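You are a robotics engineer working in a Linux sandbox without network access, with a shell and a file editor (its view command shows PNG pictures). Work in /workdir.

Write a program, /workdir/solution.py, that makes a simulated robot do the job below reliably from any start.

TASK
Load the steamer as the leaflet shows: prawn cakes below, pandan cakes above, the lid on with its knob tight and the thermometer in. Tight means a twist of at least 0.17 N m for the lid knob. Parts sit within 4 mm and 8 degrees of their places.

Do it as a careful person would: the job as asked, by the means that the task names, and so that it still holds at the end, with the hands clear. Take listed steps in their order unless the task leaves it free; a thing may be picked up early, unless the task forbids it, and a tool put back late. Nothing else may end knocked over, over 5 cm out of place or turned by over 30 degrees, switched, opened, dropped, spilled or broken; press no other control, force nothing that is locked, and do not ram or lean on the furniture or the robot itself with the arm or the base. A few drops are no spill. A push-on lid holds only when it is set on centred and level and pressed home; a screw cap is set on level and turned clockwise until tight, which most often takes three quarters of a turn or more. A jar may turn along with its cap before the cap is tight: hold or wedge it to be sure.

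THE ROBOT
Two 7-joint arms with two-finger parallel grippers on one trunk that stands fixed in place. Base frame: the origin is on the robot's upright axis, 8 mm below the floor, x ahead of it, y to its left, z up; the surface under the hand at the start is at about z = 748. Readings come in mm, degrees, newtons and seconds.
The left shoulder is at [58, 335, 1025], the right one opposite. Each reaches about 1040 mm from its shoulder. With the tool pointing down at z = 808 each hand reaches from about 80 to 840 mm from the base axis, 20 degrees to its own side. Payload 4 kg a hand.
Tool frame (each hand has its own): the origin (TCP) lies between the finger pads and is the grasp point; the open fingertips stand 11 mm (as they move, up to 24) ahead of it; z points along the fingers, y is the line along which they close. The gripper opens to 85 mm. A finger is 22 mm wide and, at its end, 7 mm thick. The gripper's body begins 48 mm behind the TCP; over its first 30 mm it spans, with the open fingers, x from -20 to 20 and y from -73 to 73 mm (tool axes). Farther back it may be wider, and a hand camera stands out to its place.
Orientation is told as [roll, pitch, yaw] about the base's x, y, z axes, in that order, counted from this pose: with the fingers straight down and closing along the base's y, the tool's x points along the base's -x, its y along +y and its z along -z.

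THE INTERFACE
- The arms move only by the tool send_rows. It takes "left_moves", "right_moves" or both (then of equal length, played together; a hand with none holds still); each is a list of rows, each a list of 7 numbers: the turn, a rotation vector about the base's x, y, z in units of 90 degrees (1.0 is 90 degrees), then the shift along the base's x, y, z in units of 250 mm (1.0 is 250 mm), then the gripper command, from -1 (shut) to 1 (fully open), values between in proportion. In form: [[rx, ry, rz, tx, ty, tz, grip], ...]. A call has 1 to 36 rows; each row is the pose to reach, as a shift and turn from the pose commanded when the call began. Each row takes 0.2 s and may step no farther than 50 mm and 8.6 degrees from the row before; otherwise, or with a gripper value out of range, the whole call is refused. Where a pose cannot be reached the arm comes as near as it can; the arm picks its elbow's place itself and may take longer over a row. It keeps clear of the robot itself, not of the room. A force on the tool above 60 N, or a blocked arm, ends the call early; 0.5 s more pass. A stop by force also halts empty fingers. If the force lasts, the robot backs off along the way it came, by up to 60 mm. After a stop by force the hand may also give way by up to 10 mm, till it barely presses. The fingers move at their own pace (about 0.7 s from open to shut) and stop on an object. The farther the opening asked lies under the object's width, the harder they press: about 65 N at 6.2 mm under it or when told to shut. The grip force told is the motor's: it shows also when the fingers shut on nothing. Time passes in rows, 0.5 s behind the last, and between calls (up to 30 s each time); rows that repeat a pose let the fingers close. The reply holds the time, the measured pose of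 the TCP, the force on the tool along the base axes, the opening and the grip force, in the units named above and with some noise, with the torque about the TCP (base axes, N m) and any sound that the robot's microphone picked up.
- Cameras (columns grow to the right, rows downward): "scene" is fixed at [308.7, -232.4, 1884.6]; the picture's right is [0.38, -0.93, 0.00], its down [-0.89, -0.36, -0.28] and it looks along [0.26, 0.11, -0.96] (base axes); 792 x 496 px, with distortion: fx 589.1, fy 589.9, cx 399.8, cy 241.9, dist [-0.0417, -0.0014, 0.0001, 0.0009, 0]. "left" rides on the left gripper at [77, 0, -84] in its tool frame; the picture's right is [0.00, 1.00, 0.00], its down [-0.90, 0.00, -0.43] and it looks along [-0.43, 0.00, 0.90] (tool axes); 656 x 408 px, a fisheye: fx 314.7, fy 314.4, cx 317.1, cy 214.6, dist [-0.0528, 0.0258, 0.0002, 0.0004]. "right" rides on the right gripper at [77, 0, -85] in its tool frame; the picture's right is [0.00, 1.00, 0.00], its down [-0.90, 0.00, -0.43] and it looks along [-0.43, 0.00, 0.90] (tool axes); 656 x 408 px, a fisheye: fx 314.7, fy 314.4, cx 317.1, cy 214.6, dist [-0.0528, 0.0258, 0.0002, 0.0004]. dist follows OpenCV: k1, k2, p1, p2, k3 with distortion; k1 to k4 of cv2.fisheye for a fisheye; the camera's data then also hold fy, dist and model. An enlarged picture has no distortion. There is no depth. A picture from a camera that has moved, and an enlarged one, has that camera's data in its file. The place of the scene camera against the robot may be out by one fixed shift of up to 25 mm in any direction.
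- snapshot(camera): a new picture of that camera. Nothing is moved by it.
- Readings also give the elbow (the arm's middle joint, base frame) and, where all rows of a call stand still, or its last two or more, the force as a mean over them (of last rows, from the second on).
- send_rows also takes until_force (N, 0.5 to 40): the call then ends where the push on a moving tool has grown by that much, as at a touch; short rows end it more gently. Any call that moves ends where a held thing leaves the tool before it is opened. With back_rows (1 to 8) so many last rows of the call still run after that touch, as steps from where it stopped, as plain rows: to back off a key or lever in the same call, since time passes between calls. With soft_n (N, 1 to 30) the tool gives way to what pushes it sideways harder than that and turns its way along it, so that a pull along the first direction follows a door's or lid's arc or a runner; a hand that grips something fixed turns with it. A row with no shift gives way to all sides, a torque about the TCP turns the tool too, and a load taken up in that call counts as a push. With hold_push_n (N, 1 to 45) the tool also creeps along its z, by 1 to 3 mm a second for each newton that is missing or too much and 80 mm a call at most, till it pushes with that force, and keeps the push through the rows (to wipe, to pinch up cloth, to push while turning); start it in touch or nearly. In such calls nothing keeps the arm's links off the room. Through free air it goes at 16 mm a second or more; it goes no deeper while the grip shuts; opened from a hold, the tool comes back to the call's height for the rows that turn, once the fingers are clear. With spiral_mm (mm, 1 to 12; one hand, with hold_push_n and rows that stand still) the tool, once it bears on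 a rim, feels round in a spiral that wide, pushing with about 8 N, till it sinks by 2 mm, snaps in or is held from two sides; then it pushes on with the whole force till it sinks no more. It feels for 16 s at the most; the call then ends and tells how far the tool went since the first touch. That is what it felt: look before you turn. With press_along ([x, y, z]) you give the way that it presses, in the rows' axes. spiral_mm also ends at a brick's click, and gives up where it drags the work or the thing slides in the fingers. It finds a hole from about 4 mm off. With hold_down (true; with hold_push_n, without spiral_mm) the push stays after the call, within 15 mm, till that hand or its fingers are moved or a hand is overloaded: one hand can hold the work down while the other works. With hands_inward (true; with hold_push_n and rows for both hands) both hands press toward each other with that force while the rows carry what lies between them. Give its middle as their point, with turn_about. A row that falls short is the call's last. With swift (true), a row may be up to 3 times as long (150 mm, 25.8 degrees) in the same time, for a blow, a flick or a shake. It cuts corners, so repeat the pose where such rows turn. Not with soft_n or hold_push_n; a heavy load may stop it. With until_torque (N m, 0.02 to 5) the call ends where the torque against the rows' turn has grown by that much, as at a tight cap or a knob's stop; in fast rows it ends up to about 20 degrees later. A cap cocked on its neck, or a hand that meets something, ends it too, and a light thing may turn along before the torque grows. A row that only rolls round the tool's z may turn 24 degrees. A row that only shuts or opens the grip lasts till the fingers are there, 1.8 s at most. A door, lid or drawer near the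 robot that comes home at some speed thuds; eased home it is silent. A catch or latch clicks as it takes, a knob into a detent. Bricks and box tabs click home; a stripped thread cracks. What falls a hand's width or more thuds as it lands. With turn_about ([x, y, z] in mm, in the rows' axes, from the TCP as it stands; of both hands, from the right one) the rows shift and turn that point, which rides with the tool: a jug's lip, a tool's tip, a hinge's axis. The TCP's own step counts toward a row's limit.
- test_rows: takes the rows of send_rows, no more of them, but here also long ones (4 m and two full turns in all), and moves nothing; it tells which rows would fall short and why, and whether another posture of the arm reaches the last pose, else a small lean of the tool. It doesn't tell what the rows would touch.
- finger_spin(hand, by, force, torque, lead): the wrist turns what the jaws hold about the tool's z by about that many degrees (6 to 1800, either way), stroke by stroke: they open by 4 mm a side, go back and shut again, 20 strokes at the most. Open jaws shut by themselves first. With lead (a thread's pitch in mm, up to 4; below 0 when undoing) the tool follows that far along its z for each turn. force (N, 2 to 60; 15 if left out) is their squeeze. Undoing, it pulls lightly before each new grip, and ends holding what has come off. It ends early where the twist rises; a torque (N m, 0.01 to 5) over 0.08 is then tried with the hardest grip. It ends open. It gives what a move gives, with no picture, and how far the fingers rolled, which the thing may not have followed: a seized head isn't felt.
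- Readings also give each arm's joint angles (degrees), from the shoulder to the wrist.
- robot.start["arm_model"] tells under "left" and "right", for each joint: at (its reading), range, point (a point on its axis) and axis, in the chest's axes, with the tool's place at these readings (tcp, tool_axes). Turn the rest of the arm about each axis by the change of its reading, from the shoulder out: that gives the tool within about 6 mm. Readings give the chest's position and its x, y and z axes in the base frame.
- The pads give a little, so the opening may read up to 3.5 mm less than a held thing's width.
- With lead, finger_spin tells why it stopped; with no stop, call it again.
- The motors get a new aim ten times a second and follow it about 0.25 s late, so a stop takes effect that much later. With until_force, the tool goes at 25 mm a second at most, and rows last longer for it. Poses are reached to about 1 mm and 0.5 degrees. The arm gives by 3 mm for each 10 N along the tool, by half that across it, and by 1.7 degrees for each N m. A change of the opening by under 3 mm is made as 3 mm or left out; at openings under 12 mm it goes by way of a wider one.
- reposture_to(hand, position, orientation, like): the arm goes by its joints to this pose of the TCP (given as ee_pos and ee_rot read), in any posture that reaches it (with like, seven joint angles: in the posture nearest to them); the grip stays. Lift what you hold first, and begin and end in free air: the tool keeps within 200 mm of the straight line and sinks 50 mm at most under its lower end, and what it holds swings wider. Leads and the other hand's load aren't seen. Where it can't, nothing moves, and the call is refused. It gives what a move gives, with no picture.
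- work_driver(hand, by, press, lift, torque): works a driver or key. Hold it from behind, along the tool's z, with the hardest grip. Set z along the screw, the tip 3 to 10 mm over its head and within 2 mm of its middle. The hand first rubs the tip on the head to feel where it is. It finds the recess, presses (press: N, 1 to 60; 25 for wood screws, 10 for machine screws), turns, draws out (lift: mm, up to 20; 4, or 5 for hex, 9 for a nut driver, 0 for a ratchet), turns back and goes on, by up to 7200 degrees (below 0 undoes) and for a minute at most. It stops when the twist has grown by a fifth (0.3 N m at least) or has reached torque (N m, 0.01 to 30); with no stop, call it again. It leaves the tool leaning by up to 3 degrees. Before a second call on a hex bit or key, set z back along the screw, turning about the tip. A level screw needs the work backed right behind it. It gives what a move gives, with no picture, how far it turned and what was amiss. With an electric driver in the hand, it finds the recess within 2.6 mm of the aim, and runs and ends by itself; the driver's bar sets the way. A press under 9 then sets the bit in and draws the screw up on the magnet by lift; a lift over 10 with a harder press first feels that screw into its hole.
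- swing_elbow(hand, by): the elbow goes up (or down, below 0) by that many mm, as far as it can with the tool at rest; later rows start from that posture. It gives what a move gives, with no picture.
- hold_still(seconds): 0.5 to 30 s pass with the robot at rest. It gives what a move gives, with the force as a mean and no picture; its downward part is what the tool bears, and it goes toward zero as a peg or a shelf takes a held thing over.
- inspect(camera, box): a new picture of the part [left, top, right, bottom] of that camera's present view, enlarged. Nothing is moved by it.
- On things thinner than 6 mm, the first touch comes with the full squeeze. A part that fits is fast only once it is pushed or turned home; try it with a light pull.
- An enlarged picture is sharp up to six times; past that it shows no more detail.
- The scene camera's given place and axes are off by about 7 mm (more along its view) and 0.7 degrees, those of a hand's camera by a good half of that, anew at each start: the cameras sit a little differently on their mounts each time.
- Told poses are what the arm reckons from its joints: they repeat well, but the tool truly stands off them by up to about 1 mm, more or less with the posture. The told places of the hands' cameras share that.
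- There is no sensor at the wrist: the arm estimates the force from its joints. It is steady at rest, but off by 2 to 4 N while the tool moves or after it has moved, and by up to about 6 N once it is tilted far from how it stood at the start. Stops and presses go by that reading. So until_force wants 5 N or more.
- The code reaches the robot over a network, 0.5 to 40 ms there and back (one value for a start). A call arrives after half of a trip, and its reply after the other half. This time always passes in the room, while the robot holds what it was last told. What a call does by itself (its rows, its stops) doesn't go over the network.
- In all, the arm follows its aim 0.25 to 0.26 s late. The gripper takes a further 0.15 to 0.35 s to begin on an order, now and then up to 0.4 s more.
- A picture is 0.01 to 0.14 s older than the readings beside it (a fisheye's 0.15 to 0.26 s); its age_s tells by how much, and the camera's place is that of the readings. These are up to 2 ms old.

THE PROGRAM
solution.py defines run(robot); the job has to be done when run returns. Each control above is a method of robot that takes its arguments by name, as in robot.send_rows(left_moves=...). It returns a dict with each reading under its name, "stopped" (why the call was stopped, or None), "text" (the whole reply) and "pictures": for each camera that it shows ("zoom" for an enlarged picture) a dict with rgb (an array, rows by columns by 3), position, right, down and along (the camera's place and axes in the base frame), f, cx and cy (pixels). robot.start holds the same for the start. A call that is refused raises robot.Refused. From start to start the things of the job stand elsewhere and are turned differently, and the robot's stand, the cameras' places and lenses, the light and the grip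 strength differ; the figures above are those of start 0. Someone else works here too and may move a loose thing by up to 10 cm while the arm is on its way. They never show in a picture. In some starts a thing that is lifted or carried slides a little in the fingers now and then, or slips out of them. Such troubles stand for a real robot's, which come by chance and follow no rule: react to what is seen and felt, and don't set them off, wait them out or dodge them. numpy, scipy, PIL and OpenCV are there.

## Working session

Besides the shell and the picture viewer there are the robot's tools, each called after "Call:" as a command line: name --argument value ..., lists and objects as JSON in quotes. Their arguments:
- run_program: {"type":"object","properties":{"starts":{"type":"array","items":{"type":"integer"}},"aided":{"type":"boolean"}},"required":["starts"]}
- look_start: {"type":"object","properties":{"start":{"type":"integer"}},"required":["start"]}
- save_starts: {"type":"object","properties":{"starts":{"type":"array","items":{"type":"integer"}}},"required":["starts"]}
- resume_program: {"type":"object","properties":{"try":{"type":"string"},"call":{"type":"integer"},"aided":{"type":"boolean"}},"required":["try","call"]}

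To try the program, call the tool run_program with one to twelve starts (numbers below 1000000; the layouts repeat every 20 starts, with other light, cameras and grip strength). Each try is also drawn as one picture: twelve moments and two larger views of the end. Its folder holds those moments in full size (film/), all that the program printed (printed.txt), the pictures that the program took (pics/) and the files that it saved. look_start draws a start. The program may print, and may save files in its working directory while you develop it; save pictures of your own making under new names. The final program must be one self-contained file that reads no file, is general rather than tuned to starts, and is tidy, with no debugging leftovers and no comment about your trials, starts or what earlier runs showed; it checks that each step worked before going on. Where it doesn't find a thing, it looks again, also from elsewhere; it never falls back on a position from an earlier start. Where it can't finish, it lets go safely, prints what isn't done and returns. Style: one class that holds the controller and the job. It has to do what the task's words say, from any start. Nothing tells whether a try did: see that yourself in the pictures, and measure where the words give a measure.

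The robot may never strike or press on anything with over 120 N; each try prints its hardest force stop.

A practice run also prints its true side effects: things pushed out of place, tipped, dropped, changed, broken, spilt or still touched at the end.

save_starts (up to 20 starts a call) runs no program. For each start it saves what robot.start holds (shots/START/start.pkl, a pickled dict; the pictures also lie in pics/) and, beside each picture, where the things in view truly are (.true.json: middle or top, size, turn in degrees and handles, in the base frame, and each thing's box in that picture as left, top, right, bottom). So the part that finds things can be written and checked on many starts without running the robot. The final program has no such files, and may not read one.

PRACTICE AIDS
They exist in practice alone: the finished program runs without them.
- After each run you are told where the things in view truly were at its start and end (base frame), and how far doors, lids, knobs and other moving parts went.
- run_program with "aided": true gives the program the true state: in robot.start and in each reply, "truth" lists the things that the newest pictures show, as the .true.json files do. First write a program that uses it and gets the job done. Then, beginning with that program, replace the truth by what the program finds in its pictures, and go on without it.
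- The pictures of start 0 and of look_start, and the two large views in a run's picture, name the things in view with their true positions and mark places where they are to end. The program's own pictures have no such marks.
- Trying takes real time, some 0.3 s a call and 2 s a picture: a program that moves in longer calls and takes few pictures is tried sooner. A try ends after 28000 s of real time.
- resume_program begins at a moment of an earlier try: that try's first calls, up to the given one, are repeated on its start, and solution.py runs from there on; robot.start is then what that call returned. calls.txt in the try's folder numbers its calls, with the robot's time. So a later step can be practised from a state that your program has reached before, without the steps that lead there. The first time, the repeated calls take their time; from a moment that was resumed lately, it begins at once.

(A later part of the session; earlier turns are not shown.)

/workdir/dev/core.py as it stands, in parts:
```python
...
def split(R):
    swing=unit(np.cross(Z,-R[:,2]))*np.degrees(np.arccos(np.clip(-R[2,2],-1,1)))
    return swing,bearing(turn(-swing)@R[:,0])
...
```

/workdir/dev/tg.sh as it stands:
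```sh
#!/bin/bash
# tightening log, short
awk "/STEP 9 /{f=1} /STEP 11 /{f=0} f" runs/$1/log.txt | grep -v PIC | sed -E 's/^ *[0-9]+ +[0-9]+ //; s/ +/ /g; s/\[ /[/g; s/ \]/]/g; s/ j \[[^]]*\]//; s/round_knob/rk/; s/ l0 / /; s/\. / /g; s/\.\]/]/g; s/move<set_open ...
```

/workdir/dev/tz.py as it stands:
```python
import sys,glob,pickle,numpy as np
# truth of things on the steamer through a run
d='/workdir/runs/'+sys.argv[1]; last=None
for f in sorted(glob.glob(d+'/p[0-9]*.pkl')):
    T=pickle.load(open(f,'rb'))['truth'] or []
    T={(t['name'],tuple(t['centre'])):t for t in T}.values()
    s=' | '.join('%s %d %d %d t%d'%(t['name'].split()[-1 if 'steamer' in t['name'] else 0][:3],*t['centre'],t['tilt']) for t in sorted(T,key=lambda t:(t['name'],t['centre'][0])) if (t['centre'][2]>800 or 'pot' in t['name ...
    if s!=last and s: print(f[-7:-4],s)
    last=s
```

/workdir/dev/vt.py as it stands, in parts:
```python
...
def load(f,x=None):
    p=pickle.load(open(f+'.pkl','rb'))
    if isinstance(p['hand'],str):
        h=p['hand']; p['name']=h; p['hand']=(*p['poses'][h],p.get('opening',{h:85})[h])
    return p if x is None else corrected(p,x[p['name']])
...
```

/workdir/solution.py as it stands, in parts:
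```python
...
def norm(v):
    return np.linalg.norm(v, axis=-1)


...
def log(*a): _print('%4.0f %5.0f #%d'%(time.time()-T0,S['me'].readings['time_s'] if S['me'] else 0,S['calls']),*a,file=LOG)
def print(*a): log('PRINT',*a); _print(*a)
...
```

```bash
cd /workdir; grep TRUTH runs/036_start310/log.txt | cut -c12-16,23- | awk '{k=$2 $3 $8 $9 $14 $15 $20 $21 $22 $24; if(k!=l)print; l=k}' | head -40; ls runs/035_start310/film runs/035_start309/film; grep -E 'STEP (9|10)' runs/035_start3{09,10}/log.txt; dev/tg.sh 035_start309 125 | grep -v ' so ' | sed 's/ l rk<[a-z_]*//' | tail -42 | head -34
```

```text
#307 433 2 768 96 t0 | 433 1 821 -84 t0 | 433 1 859 -84 t0 | 431 1 900 -84 t0 | 431 1 930 -78 t0 [0, 0, 0, 0, 0, 0, 0, 0, 0, 0] S0 48
#321 433 2 768 96 t0 | 433 1 821 -84 t0 | 432 1 859 -84 t0 | 430 2 900 -83 t0 | 430 2 930 -78 t0 [0, 0, 0, 0, 0, 0, 0, 0, 0, 0] S0 30
#323 433 2 768 96 t0 | 433 1 821 -84 t0 | 432 1 859 -84 t0 | 430 1 900 -84 t0 | 430 1 930 -88 t0 [0, 0, 0, 0, 0, 0, 0, 0, 0, 0] S0 30
#325 433 2 768 96 t0 | 433 1 821 -84 t0 | 432 1 859 -84 t0 | 430 1 903 -84 t0 | 430 1 932 -88 t0 [0, 0, 0, 0, 0, 0, 0, 0, 0, 0] S10 30
#327 433 2 768 96 t0 | 433 1 821 -84 t0 | 432 2 859 -84 t0 | 431 1 903 -84 t0 | 431 1 933 82 t0 [0, 0, 0, 0, 0, 0, 0, 0, 0, 0] S10 30
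#329 433 2 768 96 t0 | 433 1 821 -84 t0 | 432 2 859 -84 t0 | 430 1 900 -84 t0 | 430 1 930 82 t0 [0, 0, 0, 0, 0, 0, 0, 0, 0, 0] S200 30
#340 433 2 768 96 t0 | 430 1 821 -84 t0 | 429 1 859 -84 t0 | 430 1 903 -83 t0 | 430 1 932 72 t0 [0, 0, 0, 0, 0, 0, 0, 0, 0, 0] S210 30
#342 433 2 768 96 t0 | 430 1 821 -84 t0 | 430 1 859 -84 t0 | 432 1 904 -86 t0 | 432 2 933 -118 t0 [0, 0, 0, 0, 0, 0, 0, 0, 0, 0] S210 30
#344 433 2 768 96 t0 | 430 1 821 -84 t0 | 430 1 859 -84 t0 | 430 0 901 -84 t0 | 430 0 929 -118 t0 [0, 0, 0, 0, 0, 0, 0, 0, 0, 0] S400 30
#346 433 2 768 96 t0 | 430 1 821 -84 t0 | 430 1 859 -84 t0 | 430 0 900 -84 t0 | 430 0 929 -118 t0 [0, 0, 0, 0, 0, 0, 0, 0, 0, 0] S400 44
#351 433 2 768 96 t0 | 430 1 821 -84 t0 | 430 1 859 -84 t0 | 429 1 900 -83 t0 | 429 1 929 -118 t0 [0, 0, 0, 0, 0, 0, 0, 0, 0, 0] S400 30
#353 433 2 768 96 t0 | 430 1 821 -84 t0 | 430 1 859 -84 t0 | 430 1 900 -83 t0 | 430 1 929 -128 t0 [0, 0, 0, 0, 0, 0, 0, 0, 0, 0] S400 30
#355 433 2 768 96 t0 | 430 1 821 -84 t0 | 430 1 859 -84 t0 | 429 1 903 -83 t0 | 429 1 931 -128 t0 [0, 0, 0, 0, 0, 0, 0, 0, 0, 0] S410 30
#357 433 2 768 96 t0 | 430 1 821 -84 t0 | 430 2 859 -84 t0 | 431 2 903 -85 t0 | 431 2 931 42 t0 [0, 0, 0, 0, 0, 0, 0, 0, 0, 0] S410 30
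#359 433 2 768 96 t0 | 430 1 821 -84 t0 | 430 2 859 -84 t0 | 431 2 900 -85 t0 | 431 2 929 42 t0 [0, 0, 0, 0, 0, 0, 0, 0, 0, 0] S600 30
#366 433 2 768 96 t0 | 430 1 821 -84 t0 | 430 2 859 -84 t0 | 430 2 900 -84 t0 | 430 2 929 43 t0 [0, 0, 0, 0, 0, 0, 0, 0, 0, 0] S600 30
#368 433 2 768 96 t0 | 430 1 821 -84 t0 | 430 2 859 -84 t0 | 431 2 900 -85 t0 | 431 2 929 32 t0 [0, 0, 0, 0, 0, 0, 0, 0, 0, 0] S600 30
#370 433 2 768 96 t0 | 430 1 821 -84 t0 | 430 2 859 -84 t0 | 430 2 903 -84 t0 | 430 2 931 32 t0 [0, 0, 0, 0, 0, 0, 0, 0, 0, 0] S610 30
#372 433 2 768 96 t0 | 430 1 821 -84 t0 | 430 2 859 -84 t0 | 430 1 903 -84 t0 | 430 1 931 -158 t0 [0, 0, 0, 0, 0, 0, 0, 0, 0, 0] S610 30
#374 433 2 768 96 t0 | 430 1 821 -84 t0 | 430 2 859 -84 t0 | 430 1 900 -83 t0 | 430 1 928 -157 t0 [0, 0, 0, 0, 0, 0, 0, 0, 0, 0] S800 30
#383 433 2 768 96 t0 | 430 1 821 -84 t0 | 430 2 859 -84 t0 | 429 1 903 -83 t0 | 429 1 931 -157 t0 [0, 0, 0, 0, 0, 0, 0, 0, 0, 0] S800 30
#386 433 2 768 96 t0 | 430 1 821 -84 t0 | 430 2 859 -84 t0 | 431 2 904 -85 t0 | 431 2 931 3 t0 [0, 0, 0, 0, 0, 0, 0, 0, 0, 0] S800 30
#388 433 2 768 96 t0 | 430 1 821 -84 t0 | 430 2 859 -84 t0 | 430 2 900 -84 t0 | 430 2 927 3 t0 [0, 0, 0, 0, 0, 0, 0, 0, 0, 0] S1000 30
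#397 433 2 768 96 t0 | 430 1 821 -84 t0 | 430 2 859 -84 t0 | 430 2 903 -84 t0 | 430 2 930 3 t0 [0, 0, 0, 0, 0, 0, 0, 0, 0, 0] S1000 30
#400 433 2 768 96 t0 | 430 1 821 -84 t0 | 430 2 859 -84 t0 | 430 1 904 -84 t0 | 430 1 930 163 t0 [0, 0, 0, 0, 0, 0, 0, 0, 0, 0] S1000 30
#402 433 2 768 96 t0 | 430 1 821 -84 t0 | 430 2 859 -84 t0 | 429 0 900 -83 t0 | 429 0 927 163 t0 [0, 0, 0, 0, 0, 0, 0, 0, 0, 0] S1200 30
#409 433 2 768 96 t0 | 430 1 821 -84 t0 | 430 2 859 -84 t0 | 429 1 900 -83 t0 | 429 1 927 163 t0 [0, 0, 0, 0, 0, 0, 0, 0, 0, 0] S1200 30
#411 433 2 768 96 t0 | 430 1 821 -84 t0 | 430 2 859 -84 t0 | 429 1 903 -83 t0 | 429 1 929 163 t0 [0, 0, 0, 0, 0, 0, 0, 0, 0, 0] S1200 30
#414 433 2 768 96 t0 | 430 1 821 -84 t0 | 430 2 859 -84 t0 | 432 2 904 -86 t0 | 432 2 930 -37 t0 [0, 0, 0, 0, 0, 0, 0, 0, 0, 0] S1200 30
#416 433 2 768 96 t0 | 430 1 821 -84 t0 | 430 3 859 -85 t0 | 431 2 900 -83 t0 | 431 2 926 -37 t0 [0, 0, 0, 0, 0, 0, 0, 0, 0, 0] S1400 30
#423 433 2 768 96 t0 | 430 1 821 -84 t0 | 430 3 859 -85 t0 | 431 3 900 -83 t0 | 431 3 926 -37 t0 [0, 0, 0, 0, 0, 0, 0, 0, 0, 0] S1400 30
#425 433 2 768 96 t0 | 430 1 821 -84 t0 | 430 3 859 -85 t0 | 431 3 903 -83 t0 | 431 3 929 -37 t0 [0, 0, 0, 0, 0, 0, 0, 0, 0, 0] S1400 30
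#427 433 2 768 96 t0 | 430 1 821 -84 t0 | 430 3 859 -85 t0 | 431 2 903 -85 t0 | 431 2 929 -41 t0 [0, 0, 0, 0, 0, 0, 0, 0, 0, 0] S1400 30
#429 433 2 768 96 t0 | 430 1 821 -84 t0 | 430 3 859 -85 t0 | 431 1 903 -85 t0 | 431 1 929 -45 t0 [0, 0, 0, 0, 0, 0, 0, 0, 0, 0] S1404 30
#437 433 2 768 96 t0 | 430 1 821 -84 t0 | 430 3 859 -85 t0 | 431 2 903 -86 t0 | 431 1 929 -60 t0 [0, 0, 0, 0, 0, 0, 0, 0, 0, 0] S1420 30
#439 433 2 768 96 t0 | 430 1 821 -84 t0 | 430 3 859 -85 t0 | 431 1 903 -86 t0 | 431 1 929 -64 t0 [0, 0, 0, 0, 0, 0, 0, 0, 0, 0] S1423 30
#445 433 2 768 96 t0 | 430 1 821 -84 t0 | 430 3 859 -85 t0 | 432 1 903 -87 t1 | 431 1 929 -74 t1 [0, 0, 0, 0, 0, 0, 0, 0, 0, 0] S1434 30
#449 433 2 768 96 t0 | 430 1 821 -84 t0 | 431 2 859 -85 t0 | 432 1 903 -87 t1 | 432 1 929 -80 t1 [0, 0, 0, 0, 0, 0, 0, 0, 0, 0] S1441 30
#451 433 2 768 96 t0 | 430 1 821 -84 t0 | 432 2 859 -85 t0 | 433 1 903 -89 t1 | 432 1 929 -83 t1 [0, 0, 0, 0, 0, 0, 0, 0, 0, 0] S1444 30
#453 433 2 768 96 t0 | 430 1 821 -84 t0 | 432 1 859 -85 t0 | 434 1 903 -91 t2 | 433 1 929 -85 t2 [0, 0, 0, 0, 0, 0, 0, 0, 0, 0] S1447 30
runs/035_start309/film:
00_0s.png
01_28s.png
02_64s.png
03_94s.png
04_127s.png
05_188s.png
06_238s.png
07_330s.png
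08_414s.png
09_514s.png
10_705s.png
11_773s.png

runs/035_start310/film:
00_0s.png
01_30s.png
02_68s.png
03_97s.png
04_134s.png
05_169s.png
06_239s.png
07_297s.png
08_372s.png
09_464s.png
10_637s.png
11_745s.png
runs/035_start309/log.txt: 539   488 #291 STEP 9 tighten
runs/035_start309/log.txt: 847   639 #382 STEP 10 straighten_lid
runs/035_start310/log.txt: 563   531 #302 STEP 9 tighten
runs/035_start310/log.txt: 791   665 #392 STEP 10 straighten_lid
#341 [606.2 -68.1 956.6] h-136 e [0.4 -0.7 1] 0.1 F [-0.7 -2.4 0.3] M0.04 o 34.6 20.5 GIVE [-0.2 0.4] -0.8 S1000
#344 [605.9 -67.8 956.3] h64 e [0.1 -0.4 0.7] 0.4 F [0.3 0.5 -0.5] M-0.14 o 43.9 0.0 GIVE [-0.2 0.4] -1.0 S1000
#346 [605.5 -67.5 958.7] h64 e [-0.3 -0.1 0.1] 0.1 F [1.8 -0.6 -4.7] M-0.29 o 34.6 20.4 GIVE [-0.2 0.9] -1.8 S100
#348 [606.2 -67.9 958.5] h-136 e [0.4 -0.5 -0.1] 0.3 F [1.3 -1.7 -4] M-0.12 o 34.3 20.7 GIVE [-0.1 0.8] -0.9 S100
#349 [606.4 -67.6 955.6] h-136 e [0.6 -0.2 0.5] 0.1 F [0.4 -0.4 -0.2] M-0.12 o 34.3 20.5 GIVE [0.1 0.5] -1.1 S12
#352 [605.8 -68.4 955.8] h64 e [0 -1 0.7] 0.6 F [0.6 -1.3 -0.7] M-0.43 o 44.6 0.0 GIVE [0 0.5] -1.2 S1200
#354 [605.9 -67.5 958] h64 e [0.1 -0.1 -0.1] 0.3 F [1 -1.1 -2.1] M-0.35 o 34.6 20.3 GIVE [0.1 0.5] -1.1 S1200
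#356 [606.3 -67.8 957.7] h-136 e [0.5 -0.4 -0.4] 0.3 F [1 0.3 -0.8] M-0.34 o 34.6 21.0 GIVE [0 0.4] -0.1 S1200
#357 [605.5 -67.9 955.2] h-136 e [-0.3 -0.5 0.7] 0.3 F [0.4 -0.6 1.1] M-0.21 o 34.6 20.0 GIVE [0.1 0.5] 0.1 S140
#360 [605.7 -67.6 954.2] h64 e [-0.1 -0.2 -0.3] 0.3 F [0.5 1.1 0.3] M-0.12 o 43.9 0.0 GIVE [0 0.5] -0.5 S1400
#362 [605.5 -68.1 956.2] h64 e [-0.3 -0.7 -1.3] 0.2 F [0 0.5 -0.9] M-0.21 o 34.6 20.4 GIVE [0.1 0.4] -0.4 S1400
#363 [606.1 -67 957.7] h60 e [0.2 -0.2 0.2] 0.2 F [0.1 0.1 -2.1] M-0.17 o 34.6 20.3 GIVE [-0.1 0.6] -0.6 S1400
#364 [605.7 -67.2 957.9] h56 e [-0 -0.1 0.4] 0.2 F [1.3 -0.6 -1.6] M-0.22 o 34.6 20.8 GIVE [0 0.3] -0.4 S1404
#365 [606.2 -67.4 957.3] h52 e [0.4 -0.2 -0.2] 0.1 F [0.6 -0.2 -1.5] M-0.22 o 34.6 20.2 GIVE [-0.1 0.4] -0.5 S140
#366 [606.1 -67.5 957.2] h48 e [0.7 -0.3 -0.3] 0.1 F [1.2 -0.1 -1] M-0.05 o 34.6 19.8 GIVE [-0.3 0.3] -1.1 S1412
#367 [606 -67.5 957.5] h44 e [0.8 -0.4 0] 0.2 F [2.6 0.1 -2.2] M-0.05 o 34.6 20.4 GIVE [-0.3 0.2] -1.2 S1416
#368 [605.7 -67.8 957.7] h41 e [0.7 -0.8 0.2] 0.2 F [2.9 -0.4 -1.2] M-0.07 o 34.6 20.5 GIVE [-0.5 -0] -2.2 S1419
#369 [605.7 -67.3 957.5] h37 e [0.6 -0.6 0] 0.4 F [2.5 0.9 -1.8] M-0.01 o 34.6 20.2 GIVE [-0.7 0.3] -2.5 S1423
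#370 [605.9 -67.2 957.4] h34 e [0.8 -0.5 -0.1] 0.3 F [2.7 0.6 -2.5] M0.02 o 34.6 19.8 GIVE [-0.8 0.3] -2.5 S1426
#371 [605.6 -67.1 957.5] h31 e [0.6 -0.3 0.1] 0.7 F [2.7 0.6 -2.3] M-0.01 o 34.6 19.9 GIVE [-1.1 0.4] -2.9 S1430
#372 [605.9 -66.9 957.3] h28 e [0.8 0.1 -0.1] 0.6 F [3 0.9 -1.5] M0.02 o 34.6 20.3 GIVE [-1.3 0.5] -3.7 S1433
#373 [605.8 -67.1 957.4] h25 e [0.7 0.2 -0] 0.5 F [4.7 1 -2.1] M-0.05 o 34.6 20.2 GIVE [-1.5 0.4] -4.2 S1436
#374 [605.9 -67.1 957.1] h23 e [0.9 0.4 -0.3] 0.5 F [4.6 1.4 -3] M-0.06 o 34.6 19.7 GIVE [-1.5 0.3] -4.2 S1438
#375 [605.9 -67 957.1] h20 e [1 0.7 -0.3] 0.8 F [4.6 2 -2.6] M0.05 o 34.6 19.7 GIVE [-1.6 0.2] -4.8 S1441
#376 [607.4 -66.5 957.7] h18 e [2.6 1.5 0.3] 1.1 F [7.9 1.2 -3.7] M0.22 o 34.6 20.2 GIVE [-3.3 0.7] -9.7 S1443
#377 [606.6 -67.5 957.5] h21 e [0.8 -0.1 0.1] 0.4 F [5 1.2 -2.1] M0.04 o 34.6 20.5 GIVE [-1.3 -0.1] -4.5 S1446
#378 [606.9 -67.2 957] h21 e [1.1 0.2 2.6] 0.4 F [4.8 0.8 0.3] M0.04 o 34.6 20.5 GIVE [-1.2 -0.1] -4.3 S1442
#381 l move<tighten [605.7 -66.9 975.3] h21 e [-0.1 0.5 0.9] 0.2 F [0.5 0.5 -0.5] M-0.20 o 44.6 0.1 
#382 r move<tighten [615.3 -134.4 951.8] h-82 l55 e [-0.6 0.4 -0.5] 0.3 F [-0.7 -0.4 1] M-0.30 o 30.4 0.1 
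#382 STEP 10 straighten_lid
#383 l travel<park [519.5 342.8 980.1] h-0 e [-0.5 -0.9 1.1] 0.3 F [0.5 0.3 0.1] M-0.29 o 44.6 0.0 
#384 r unwind<make_ready [520.5 -219.8 1110.2] h0 e [0.5 0.2 0.2] 0.1 F [-0.6 -1.3 -0.4] M-0.16 o 30.4 0.2 
#386 r travel<look_down [576.8 -80.3 1060.5] h26 l25 e [-0.6 0.5 0.2] 0.2 F [0 -2.1 0.1] M0.10 o 85.1 0.2 
#387 locate look_closely steamer lid [609.4 -66.3 884.1] yaw -85.9 tilt 0.2 score 0.85 ERR [0.4 0.8 1.1] yaw 0.1 ttilt 0
```

```bash
cd /workdir && cat > dev/e0.py <<'EOF'
import numpy as np
def run(robot):
    g=30/42.5-1; o=44/42.5-1; last=[None]
    def show(r,tag=''):
        p=robot.snapshot(camera='left'); T=sorted({(t['name'],tuple(t['centre'])):t for t in p['truth']}.values(),key=lambda t:t['centre'][2])
        s=' | '.join('%d %d %d %d'%(*t['centre'],t['yaw']) for t in T if t['name'] in('steamer tier','steamer pot'))+' '+str([t['tilt'] for t in T if 'cake' in t['name'] and t['tilt']])
        print(tag,r['left_ee_pos'][2],r['left_contact_force'][2],(r['stopped'] or '')[30:70],*['%d %d %d'%tuple(t['centre']) for t in T if t['name']=='steamer lid'],'|| '+s if s!=last[0] else ''); last[0]=s
        return r['stopped']
    def go(a,z=0,g=g,n=1,x=0,y=0): return robot.send_rows(left_moves=[[0,0,a*k/n/90,x*k/n/250,y*k/n/250,z*k/n/250,g] for k in range(1,n+1)])
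EOF
cat dev/e0.py - > solution.py <<'EOF'
    for k in range(8):
        show(go(0,3.5+(k>3)*2),'up')
        show(go(0,-3.5-(k>2)*2),'down')
EOF
cd dev; cat > tj.py <<'EOF'
"""jumps of nested parts and cup tilts between consecutive pictures"""
import sys,pickle,glob,numpy as np
for d in sorted(sum((glob.glob(f'/workdir/runs/{r}*') for r in sys.argv[1:]),[])):
    step=0; known={}; out=[]; tilted=0
    try: L=open(d+'/log.txt').readlines()
    except FileNotFoundError: continue
    for l in L:
        if ' STEP ' in l: step=int(l.split('STEP')[1].split()[0])
        if ' PIC ' in l and step>=3:
            n=int(l.split('PIC')[1].split()[0]); T=pickle.load(open(f'{d}/p{n:03d}.pkl','rb'))['truth'] or []
            pot=[t for t in T if t['name']=='steamer pot'] or ([known[0][0]] if 0 in known else [])
            if not pot: continue
            p=np.array(pot[0]['centre'])
            for t in T:
                c=np.array(t['centre'])
                if np.abs(c-p)[:2].sum()<25 and t['name'] in('steamer pot','steamer tier'):
                    for k,z in enumerate((0,53,91)):
                        if abs(c[2]-p[2]-z)<2:
                            if k in known and np.linalg.norm(c-known[k][0]['centre'])>1.9: out.append('s%d-%d p%d L%d %s'%(known[k][1],step,n,k,(c-known[k][0]['centre'])[:2].astype(int)))
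                            known[k]=t,step
            m=len({tuple(t['centre']) for t in T if 'cake' in t['name'] and t['tilt']>4 and t['centre'][2]<p[2]+95})
            if m>tilted: out.append('s%d p%d TILT%d'%(step,n,m)); tilted=m
    print(d.split('/')[-1],*out,sep='; ')
EOF
python3 tj.py 02[0-6] 035
```

```text
020_start0; s4 p36 TILT1; s6-6 p77 L2 [0 3]; s9-9 p129 L1 [ 2 -2]; s9-9 p129 L2 [ 2 -4]; s9-10 p130 L2 [1 2]; s10-10 p131 L2 [2 1]; s10-10 p132 L2 [-3 -1]
020_start1; s6 p68 TILT1; s6-6 p72 L2 [-1 -2]; s6-6 p96 L2 [1 3]; s6-6 p116 L2 [-2  0]; s6-6 p120 L1 [0 2]; s6-6 p120 L2 [1 3]
020_start14
020_start2; s6 p55 TILT1; s6-6 p59 L2 [2 2]; s9-10 p113 L0 [ 0 -4]; s9-10 p113 L1 [-1 -4]; s9-10 p113 L2 [-3 -4]; s10 p113 TILT3
020_start3; s9-9 p98 L2 [-2 -1]; s9 p98 TILT6; s9-10 p99 L0 [ 2 -1]; s10-10 p100 L0 [ 2 -1]; s10-10 p100 L1 [ 4 -3]; s10-10 p100 L2 [ 5 -3]; s10-10 p101 L1 [-2  2]; s10-10 p101 L2 [-2  3]
020_start4; s6-6 p67 L2 [-2  0]; s6 p67 TILT1; s6-6 p71 L2 [ 1 -2]; s9-9 p105 L1 [-3  1]; s9-9 p105 L2 [-1  2]; s9-9 p106 L0 [-2 -4]; s9-9 p106 L1 [ 0 -5]; s9-9 p106 L2 [ 0 -7]
021_start0; s9-9 p58 L1 [2 1]; s9-9 p58 L2 [2 1]; s9-9 p60 L2 [-2 -1]
021_start14; s9-9 p59 L2 [-2 -2]
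021_start3; s9-9 p55 L1 [ 2 -2]; s9-9 p55 L2 [ 2 -1]; s9-9 p61 L0 [2 0]; s9-9 p61 L1 [3 0]; s9-9 p61 L2 [2 0]; s9-9 p64 L1 [-3 -2]; s9-9 p64 L2 [-3 -1]; s9-9 p65 L1 [0 2]
021_start4; s5-5 p33 L1 [1 2]; s5-5 p34 L2 [-2  2]; s5-5 p36 L1 [-4 -1]; s5-5 p37 L1 [2 1]; s5-5 p37 L2 [ 2 -1]; s9-9 p76 L2 [-2  0]
022_start0; s9-9 p66 L0 [ 4 -2]; s9-9 p66 L1 [ 7 -2]; s9-9 p66 L2 [5 1]; s9-9 p68 L2 [ 2 -2]
022_start14; s9-9 p56 L2 [0 2]; s9-9 p64 L2 [2 0]; s9-9 p66 L0 [2 1]; s9-9 p66 L1 [2 0]; s9-9 p66 L2 [ 2 -1]
022_start3; s9-9 p66 L2 [-3  0]; s9-9 p73 L2 [3 0]; s9-9 p75 L1 [ 2 -1]; s9-9 p75 L2 [ 3 -1]
022_start4; s7-7 p41 L2 [-2  1]; s9-9 p66 L1 [ 2 -1]; s9-9 p66 L2 [2 0]; s9-9 p73 L2 [2 1]; s9-9 p74 L0 [2 0]; s9-9 p74 L1 [3 0]; s9-9 p74 L2 [2 1]; s9-9 p75 L0 [ 3 -1]; s9-9 p75 L1 [ 2 -1]; s9-9 p75 L2 [ 3 -2]
023_start0
023_start1
023_start13; s9-10 p53 L1 [-2  0]; s9-10 p53 L2 [-3  0]; s10-10 p54 L2 [2 0]
023_start14; s8-8 p47 L2 [0 3]; s9-10 p52 L0 [0 2]; s9-10 p52 L1 [-3  3]; s9-10 p52 L2 [-2 -1]
023_start17; s9-10 p53 L2 [2 0]
023_start18; s7-7 p53 L0 [-1 -3]; s7-7 p53 L1 [ 0 -2]; s9-10 p69 L0 [1 2]; s9-10 p69 L1 [1 3]
023_start5; s9-10 p59 L2 [-2  1]
023_start9
024_start0
024_start12
024_start13; s9-10 p53 L2 [1 2]
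024_start14; s7-7 p37 L2 [4 1]; s7-7 p40 L2 [-3  0]; s8-8 p50 L2 [-2  0]; s9-10 p55 L1 [-3  0]; s9-10 p55 L2 [-2  0]; s10-10 p56 L2 [2 0]
024_start5; s9-10 p54 L2 [-2  0]
024_start9; s8-8 p56 L2 [-2  0]; s9-10 p61 L1 [-2  0]; s11-11 p75 L1 [-1  2]; s11-11 p75 L2 [-2  2]
025_start0; s7-7 p37 L2 [ 2 -1]; s9-10 p55 L2 [2 2]
025_start1
025_start11
025_start14; s9-10 p57 L1 [-2  0]
025_start3; s9-10 p58 L2 [1 2]
025_start4
025_start7
025_start9; s7-7 p41 L2 [1 3]; s7-7 p47 L2 [ 0 -2]; s9-10 p64 L2 [3 0]
026_start10
026_start15
026_start16; s9-10 p99 L2 [1 2]
026_start18; s9-10 p99 L0 [1 2]; s9-10 p99 L1 [0 2]; s9-10 p99 L2 [2 1]; s10 p99 TILT2
026_start19; s9-10 p97 L1 [-1  2]; s9-10 p97 L2 [2 1]; s10-10 p98 L2 [-2  0]
026_start2
026_start6
026_start8; s9-10 p146 L2 [-1  2]
035_start300
035_start301
035_start303; s6-6 p67 L2 [-2 -1]; s6-6 p69 L2 [3 1]; s6 p69 TILT1; s9-10 p105 L1 [2 2]; s9-10 p105 L2 [0 3]; s10-10 p106 L2 [-1 -3]
035_start304; s9-9 p93 L0 [  2 -12]; s9-9 p93 L1 [  4 -14]; s9-9 p93 L2 [  3 -17]
035_start305; s9-10 p93 L1 [0 2]; s9-10 p93 L2 [-1  3]
035_start307
035_start308; s9-9 p105 L0 [  1 -12]; s9-9 p105 L1 [  3 -15]; s9-9 p105 L2 [  3 -17]; s10-10 p109 L1 [0 3]; s10-10 p109 L2 [2 3]
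035_start309; s9-10 p97 L1 [ 2 -1]; s9-10 p97 L2 [4 0]; s10 p97 TILT2; s10-10 p98 L2 [-2 -1]
035_start310; s9-10 p100 L1 [-3  1]; s9-10 p100 L2 [-2  0]; s10 p100 TILT3
035_start311
035_start312
035_start317; s9-10 p94 L2 [2 2]
```

Call:
resume_program --try "035_start310" --call 317 --aided true

```text
start 310: the program ran to its end; ended at 572 s after 32 calls; force stops 0; side effects: steam knob is still touched; picture: runs/037_start310/film.png
truly, at the start (base frame, mm): steamer pot middle [433.0, 2.0, 768.0], turned 96.0 degrees; steamer tier middle [581.0, 265.0, 753.0], turned -86.0 degrees; prawn rice cake middle [389.0, 381.0, 743.0], turned -162.0 degrees; prawn rice cake middle [326.0, 296.0, 743.0], turned -107.0 degrees; prawn rice cake middle [379.0, 149.0, 743.0], turned -82.0 degrees; prawn rice cake middle [436.0, 313.0, 743.0], turned -79.0 degrees; prawn rice cake middle [316.0, 447.0, 743.0], turned -1.0 degrees; steamer tier middle [592.0, -206.0, 753.0], turned -80.0 degrees; pandan rice cake middle [476.0, 461.0, 743.0], turned 110.0 degrees; pandan rice cake middle [324.0, 215.0, 743.0], turned 73.0 degrees; pandan rice cake middle [409.0, 223.0, 743.0], turned -84.0 degrees; pandan rice cake middle [366.0, -152.0, 743.0], turned 156.0 degrees; pandan rice cake middle [431.0, -258.0, 743.0], turned -33.0 degrees; steamer lid middle [463.0, -508.0, 756.0], turned 180.0 degrees; thermometer middle [758.0, -352.0, 741.0], turned -19.0 degrees; lid knob middle [715.0, -496.0, 742.0], turned -126.0 degrees
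truly, at the end (base frame, mm): steamer pot middle [433.0, 2.0, 768.0], turned 96.0 degrees; steamer tier middle [433.0, 1.0, 821.0], turned -84.0 degrees; steamer tier middle [432.0, 1.0, 859.0], turned -84.0 degrees; steamer lid middle [430.0, 1.0, 900.0], turned -84.0 degrees; thermometer middle [758.0, -352.0, 741.0], turned -19.0 degrees; lid knob middle [430.0, 1.0, 930.0], turned -88.0 degrees; steamer leaflet middle [828.0, -76.0, 863.0], turned -83.0 degrees; thermometer rest middle [623.0, -428.0, 747.0], turned -85.0 degrees
up 952.2 -0.5  430 1 902 || 433 2 768 96 | 433 1 821 -84 | 432 1 859 -84 []
down 950.9 2.8  430 1 900 
up 952.1 -0.2  430 1 902 
down 951.0 3.5  430 1 900 
up 952.3 -0.8  430 1 902 
down 950.9 3.9  430 1 900 
up 952.5 -0.9  430 1 902 
down 950.7 6.8  430 1 900 
up 952.3 0.1  430 1 902 
down 950.6 7.9  430 1 900 
up 953.0 -0.8  430 1 902 
down 950.7 6.8  430 1 900 
up 952.8 -1.2  430 1 903 
down 950.5 6.4  430 1 900 
up 953.2 -1.7  430 1 903 
down 950.7 4.4  430 1 900
```

```bash
cd /workdir && cat dev/e0.py - > solution.py <<'EOF'
    robot.send_rows(right_moves=[[0,0,0,0,0,k*10/250,30/42.5-1] for k in range(0,4)])
    show(go(0,4.5),'up')
    for k in range(14):
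        R=2+k//5*0.5
        rows=[[0,0,0,R*np.cos(a)/250,R*np.sin(a)/250,0,g] for a in np.radians(np.arange(0,720,24)+37*k)]+[[0,0,0,0,0,0,g]]
        show(robot.send_rows(left_moves=rows),'circle %.1f'%R)
EOF
cd dev; python3 tz.py 035_start309 pot,lid,tier | tail -4 | cut -c1-170
```

```text
091 lid 605 -68 965 t0 | lid 606 -68 909 t0 | pot 606 -67 777 t0 | tie 606 -66 830 t0 | tie 606 -66 868 t0
093 lid 606 -67 939 t0 | lid 606 -67 909 t0 | pot 606 -67 777 t0 | tie 606 -66 830 t0 | tie 606 -66 868 t0
097 lid 609 -67 935 t0 | lid 609 -67 909 t0 | pot 606 -67 777 t0 | tie 608 -67 830 t0 | tie 610 -66 868 t0
098 lid 606 -66 935 t0 | lid 606 -66 909 t0 | pot 606 -67 777 t0 | tie 608 -67 830 t0 | tie 608 -67 868 t0
```

Call:
resume_program --try "035_start310" --call 317 --aided true

```text
start 310: the program ran to its end; ended at 657 s after 31 calls; force stops 0; side effects: steam knob is still touched; picture: runs/038_start310/film.png
truly, at the start (base frame, mm): steamer pot middle [433.0, 2.0, 768.0], turned 96.0 degrees; steamer tier middle [581.0, 265.0, 753.0], turned -86.0 degrees; prawn rice cake middle [389.0, 381.0, 743.0], turned -162.0 degrees; prawn rice cake middle [326.0, 296.0, 743.0], turned -107.0 degrees; prawn rice cake middle [379.0, 149.0, 743.0], turned -82.0 degrees; prawn rice cake middle [436.0, 313.0, 743.0], turned -79.0 degrees; prawn rice cake middle [316.0, 447.0, 743.0], turned -1.0 degrees; steamer tier middle [592.0, -206.0, 753.0], turned -80.0 degrees; pandan rice cake middle [476.0, 461.0, 743.0], turned 110.0 degrees; pandan rice cake middle [324.0, 215.0, 743.0], turned 73.0 degrees; pandan rice cake middle [409.0, 223.0, 743.0], turned -84.0 degrees; pandan rice cake middle [366.0, -152.0, 743.0], turned 156.0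 degrees; pandan rice cake middle [431.0, -258.0, 743.0], turned -33.0 degrees; steamer lid middle [463.0, -508.0, 756.0], turned 180.0 degrees; thermometer middle [758.0, -352.0, 741.0], turned -19.0 degrees; lid knob middle [715.0, -496.0, 742.0], turned -126.0 degrees
truly, at the end (base frame, mm): steamer pot middle [433.0, 2.0, 768.0], turned 96.0 degrees; steamer tier middle [432.0, 1.0, 821.0], turned -84.0 degrees; steamer tier middle [431.0, 3.0, 859.0], turned -84.0 degrees; steamer lid middle [430.0, 2.0, 903.0], turned -85.0 degrees; thermometer middle [758.0, -352.0, 741.0], turned -19.0 degrees; lid knob middle [430.0, 1.0, 933.0], turned -88.0 degrees; steamer leaflet middle [828.0, -76.0, 863.0], turned -83.0 degrees
up 953.6 -2.3  430 1 903 || 433 2 768 96 | 433 1 821 -84 | 432 1 859 -84 []
circle 2.0 953.9 -0.7  430 1 903 || 433 2 768 96 | 433 1 821 -84 | 431 1 859 -84 []
circle 2.0 954.2 -0.9  430 2 904 
circle 2.0 953.5 -0.9  430 2 903 
circle 2.0 953.7 -0.7  429 1 903 || 433 2 768 96 | 433 1 821 -84 | 430 1 859 -84 []
circle 2.0 953.5 -0.8  430 1 903 
circle 2.5 953.4 -1.9  430 2 903 || 433 2 768 96 | 433 1 821 -84 | 430 2 859 -84 []
circle 2.5 953.7 -1.4  430 1 903 || 433 2 768 96 | 432 1 821 -84 | 430 2 859 -84 []
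circle 2.5 954.1 -1.3  430 1 903 
circle 2.5 953.8 -1.5  430 2 903 
circle 2.5 954.3 -2.1  430 1 904 
circle 3.0 954.3 -0.2  430 2 904 || 433 2 768 96 | 432 1 821 -84 | 430 1 859 -84 []
circle 3.0 953.7 -2.1  430 2 903 || 433 2 768 96 | 432 1 821 -84 | 431 1 859 -84 []
circle 3.0 953.6 -0.5  430 2 903 || 433 2 768 96 | 432 1 821 -84 | 431 2 859 -84 []
circle 3.0 953.8 -0.4  430 2 903 || 433 2 768 96 | 432 1 821 -84 | 431 3 859 -84 []
```

```bash
cd /workdir && cat dev/e0.py - > solution.py <<'EOF'
    for k in range(4):
        show(go(0,3.5),'up')
        show(go(-190,-.53,n=9),'turned')
        show(go(0,-3),'down')
        show(go(0,0,o),'open')
        show(go(200,0,o,n=9),'back')
        show(go(0),'shut')
        show(go(-10,-.5),'start')
EOF
```

```text
(no output)
```

Call:
resume_program --try "035_start310" --call 317 --aided true

```text
start 310: the program ran to its end; ended at 604 s after 56 calls; force stops 0; side effects: steam knob is still touched; picture: runs/039_start310/film.png
truly, at the start (base frame, mm): steamer pot middle [433.0, 2.0, 768.0], turned 96.0 degrees; steamer tier middle [581.0, 265.0, 753.0], turned -86.0 degrees; prawn rice cake middle [389.0, 381.0, 743.0], turned -162.0 degrees; prawn rice cake middle [326.0, 296.0, 743.0], turned -107.0 degrees; prawn rice cake middle [379.0, 149.0, 743.0], turned -82.0 degrees; prawn rice cake middle [436.0, 313.0, 743.0], turned -79.0 degrees; prawn rice cake middle [316.0, 447.0, 743.0], turned -1.0 degrees; steamer tier middle [592.0, -206.0, 753.0], turned -80.0 degrees; pandan rice cake middle [476.0, 461.0, 743.0], turned 110.0 degrees; pandan rice cake middle [324.0, 215.0, 743.0], turned 73.0 degrees; pandan rice cake middle [409.0, 223.0, 743.0], turned -84.0 degrees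; pandan rice cake middle [366.0, -152.0, 743.0], turned 156.0 degrees; pandan rice cake middle [431.0, -258.0, 743.0], turned -33.0 degrees; steamer lid middle [463.0, -508.0, 756.0], turned 180.0 degrees; thermometer middle [758.0, -352.0, 741.0], turned -19.0 degrees; lid knob middle [715.0, -496.0, 742.0], turned -126.0 degrees
truly, at the end (base frame, mm): steamer pot middle [433.0, 2.0, 768.0], turned 96.0 degrees; steamer tier middle [433.0, 1.0, 821.0], turned -84.0 degrees; steamer tier middle [432.0, 2.0, 859.0], turned -84.0 degrees; steamer lid middle [430.0, 1.0, 900.0], turned -84.0 degrees; thermometer middle [758.0, -352.0, 741.0], turned -19.0 degrees; lid knob middle [430.0, 1.0, 928.0], turned -168.0 degrees; steamer leaflet middle [828.0, -76.0, 863.0], turned -83.0 degrees; thermometer rest middle [623.0, -428.0, 747.0], turned -85.0 degrees
up 952.2 -0.5  430 1 902 || 433 2 768 96 | 433 1 821 -84 | 432 1 859 -84 []
turned 953.1 -1.4  432 2 903 
down 950.4 2.2  430 1 900 
open 950.4 2.7  430 1 900 
back 950.1 0.8  430 1 900 
shut 949.7 0.8  430 1 900 
start 949.7 1.8  430 1 900 
up 951.8 -1.3  430 2 903 
turned 951.9 -0.2  430 1 903 
down 949.3 1.4  430 1 900 
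open 949.3 1.8  430 1 900 
back 949.8 1.7  430 1 900 
shut 949.7 1.9  430 1 900 
start 949.6 3.0  430 1 900 
up 951.8 -2.3  430 1 902 
turned 950.8 -1.2  430 1 902 
down 949.1 1.1  430 1 900 
open 949.1 1.8  430 1 900 
back 949.0 1.1  430 1 900 
shut 948.9 1.5  430 2 900 
start 948.8 0.4  430 2 900 
up 951.4 -2.6  431 2 903 
turned 950.7 0.1  430 1 903 || 433 2 768 96 | 433 1 821 -84 | 432 2 859 -84 []
down 948.3 1.2  430 1 900 
open 948.4 2.6  430 1 900 
back 948.4 1.1  430 1 900 
shut 948.7 -0.1  430 0 900 
start 948.6 3.9  430 1 900
```

```bash
cd /workdir && ls pics | head -50; ls runs | head -30; ls runs/001*/pics runs/002*/pics 2>/dev/null | head -40
```

```text
a.png
b.png
m0.png
m12.png
m16.png
m4.png
m8.png
002_start1
003_start0
004_start0
005_start0
006_start4
007_start4
008_start4
009_start4
010_start4
011_start4
012_start4
013_start4
014_start100
014_start101
014_start102
014_start103
014_start104
014_start105
018_start102
018_start14
019_start0
019_start1
019_start14
019_start4
020_start0
020_start1
020_start14
020_start2
020_start3
020_start4
runs/002_start1/pics:
000_left.json
000_left.png
000_right.json
000_right.png
000_scene.json
000_scene.png
```

```bash
cd /workdir && ls && ls dev && wc -l dev/p*.py && cat dev/mk.sh && ls runs | tail -30
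```

```text
__pycache__
dev
pics
runs
shots
solution.py
start0
a.py
base.py
cal0.py
cal0_left.npy
cal0_right.npy
cal1.py
core.py
e0.py
e1.py
e2.py
e3.py
e4.py
e5.py
e6.py
e7.py
e8.py
e9.py
ed.py
g1.py
h.py
lg.sh
mk.sh
mont.py
ov.py
p1.py
p2.py
p3.py
p3_old.py
prof.py
res.py
sol.py
solold.py
st.sh
sub.py
t1.py
t2.py
t3.py
t4.py
t5.py
t6.py
t7.py
t8.py
tg.sh
tj.py
tr.py
ts.py
tz.py
u1.py
u2.py
u3.py
u4.py
u5.py
u6.py
u7.py
util.py
vt.py
x1.py
x2.py
x3.py
   330 dev/p1.py
   207 dev/p2.py
   720 dev/p3.py
   654 dev/p3_old.py
    28 dev/prof.py
  1939 total
#!/bin/bash
# usage: mk.sh [LAST] [statefile]   or   mk.sh final
cd /workdir
cat dev/p1.py dev/p2.py dev/p3.py > dev/sol.py
if [ "$1" = final ]; then cp dev/sol.py solution.py; else
cat dev/sol.py dev/h.py > solution.py
echo "LAST=${1:-99}" >> solution.py
if [ -n "$2" ]; then echo "RESUME='$(base64 -w0 $2)'" >> solution.py; python3 -c "import pickle;print('call',pickle.load(open('$2','rb'))[0])"; fi
fi
python3 -m py_compile solution.py && wc -l dev/sol.py
026_start18
026_start19
026_start2
026_start6
026_start8
027_start18
028_start18
029_start18
030_start18
031_start18
032_start18
033_start18
034_start18
035_start300
035_start301
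035_start303
035_start304
035_start305
035_start307
035_start308
035_start309
035_start310
035_start311
035_start312
035_start317
036_start310
037_start310
038_start310
039_start310
tmp
```

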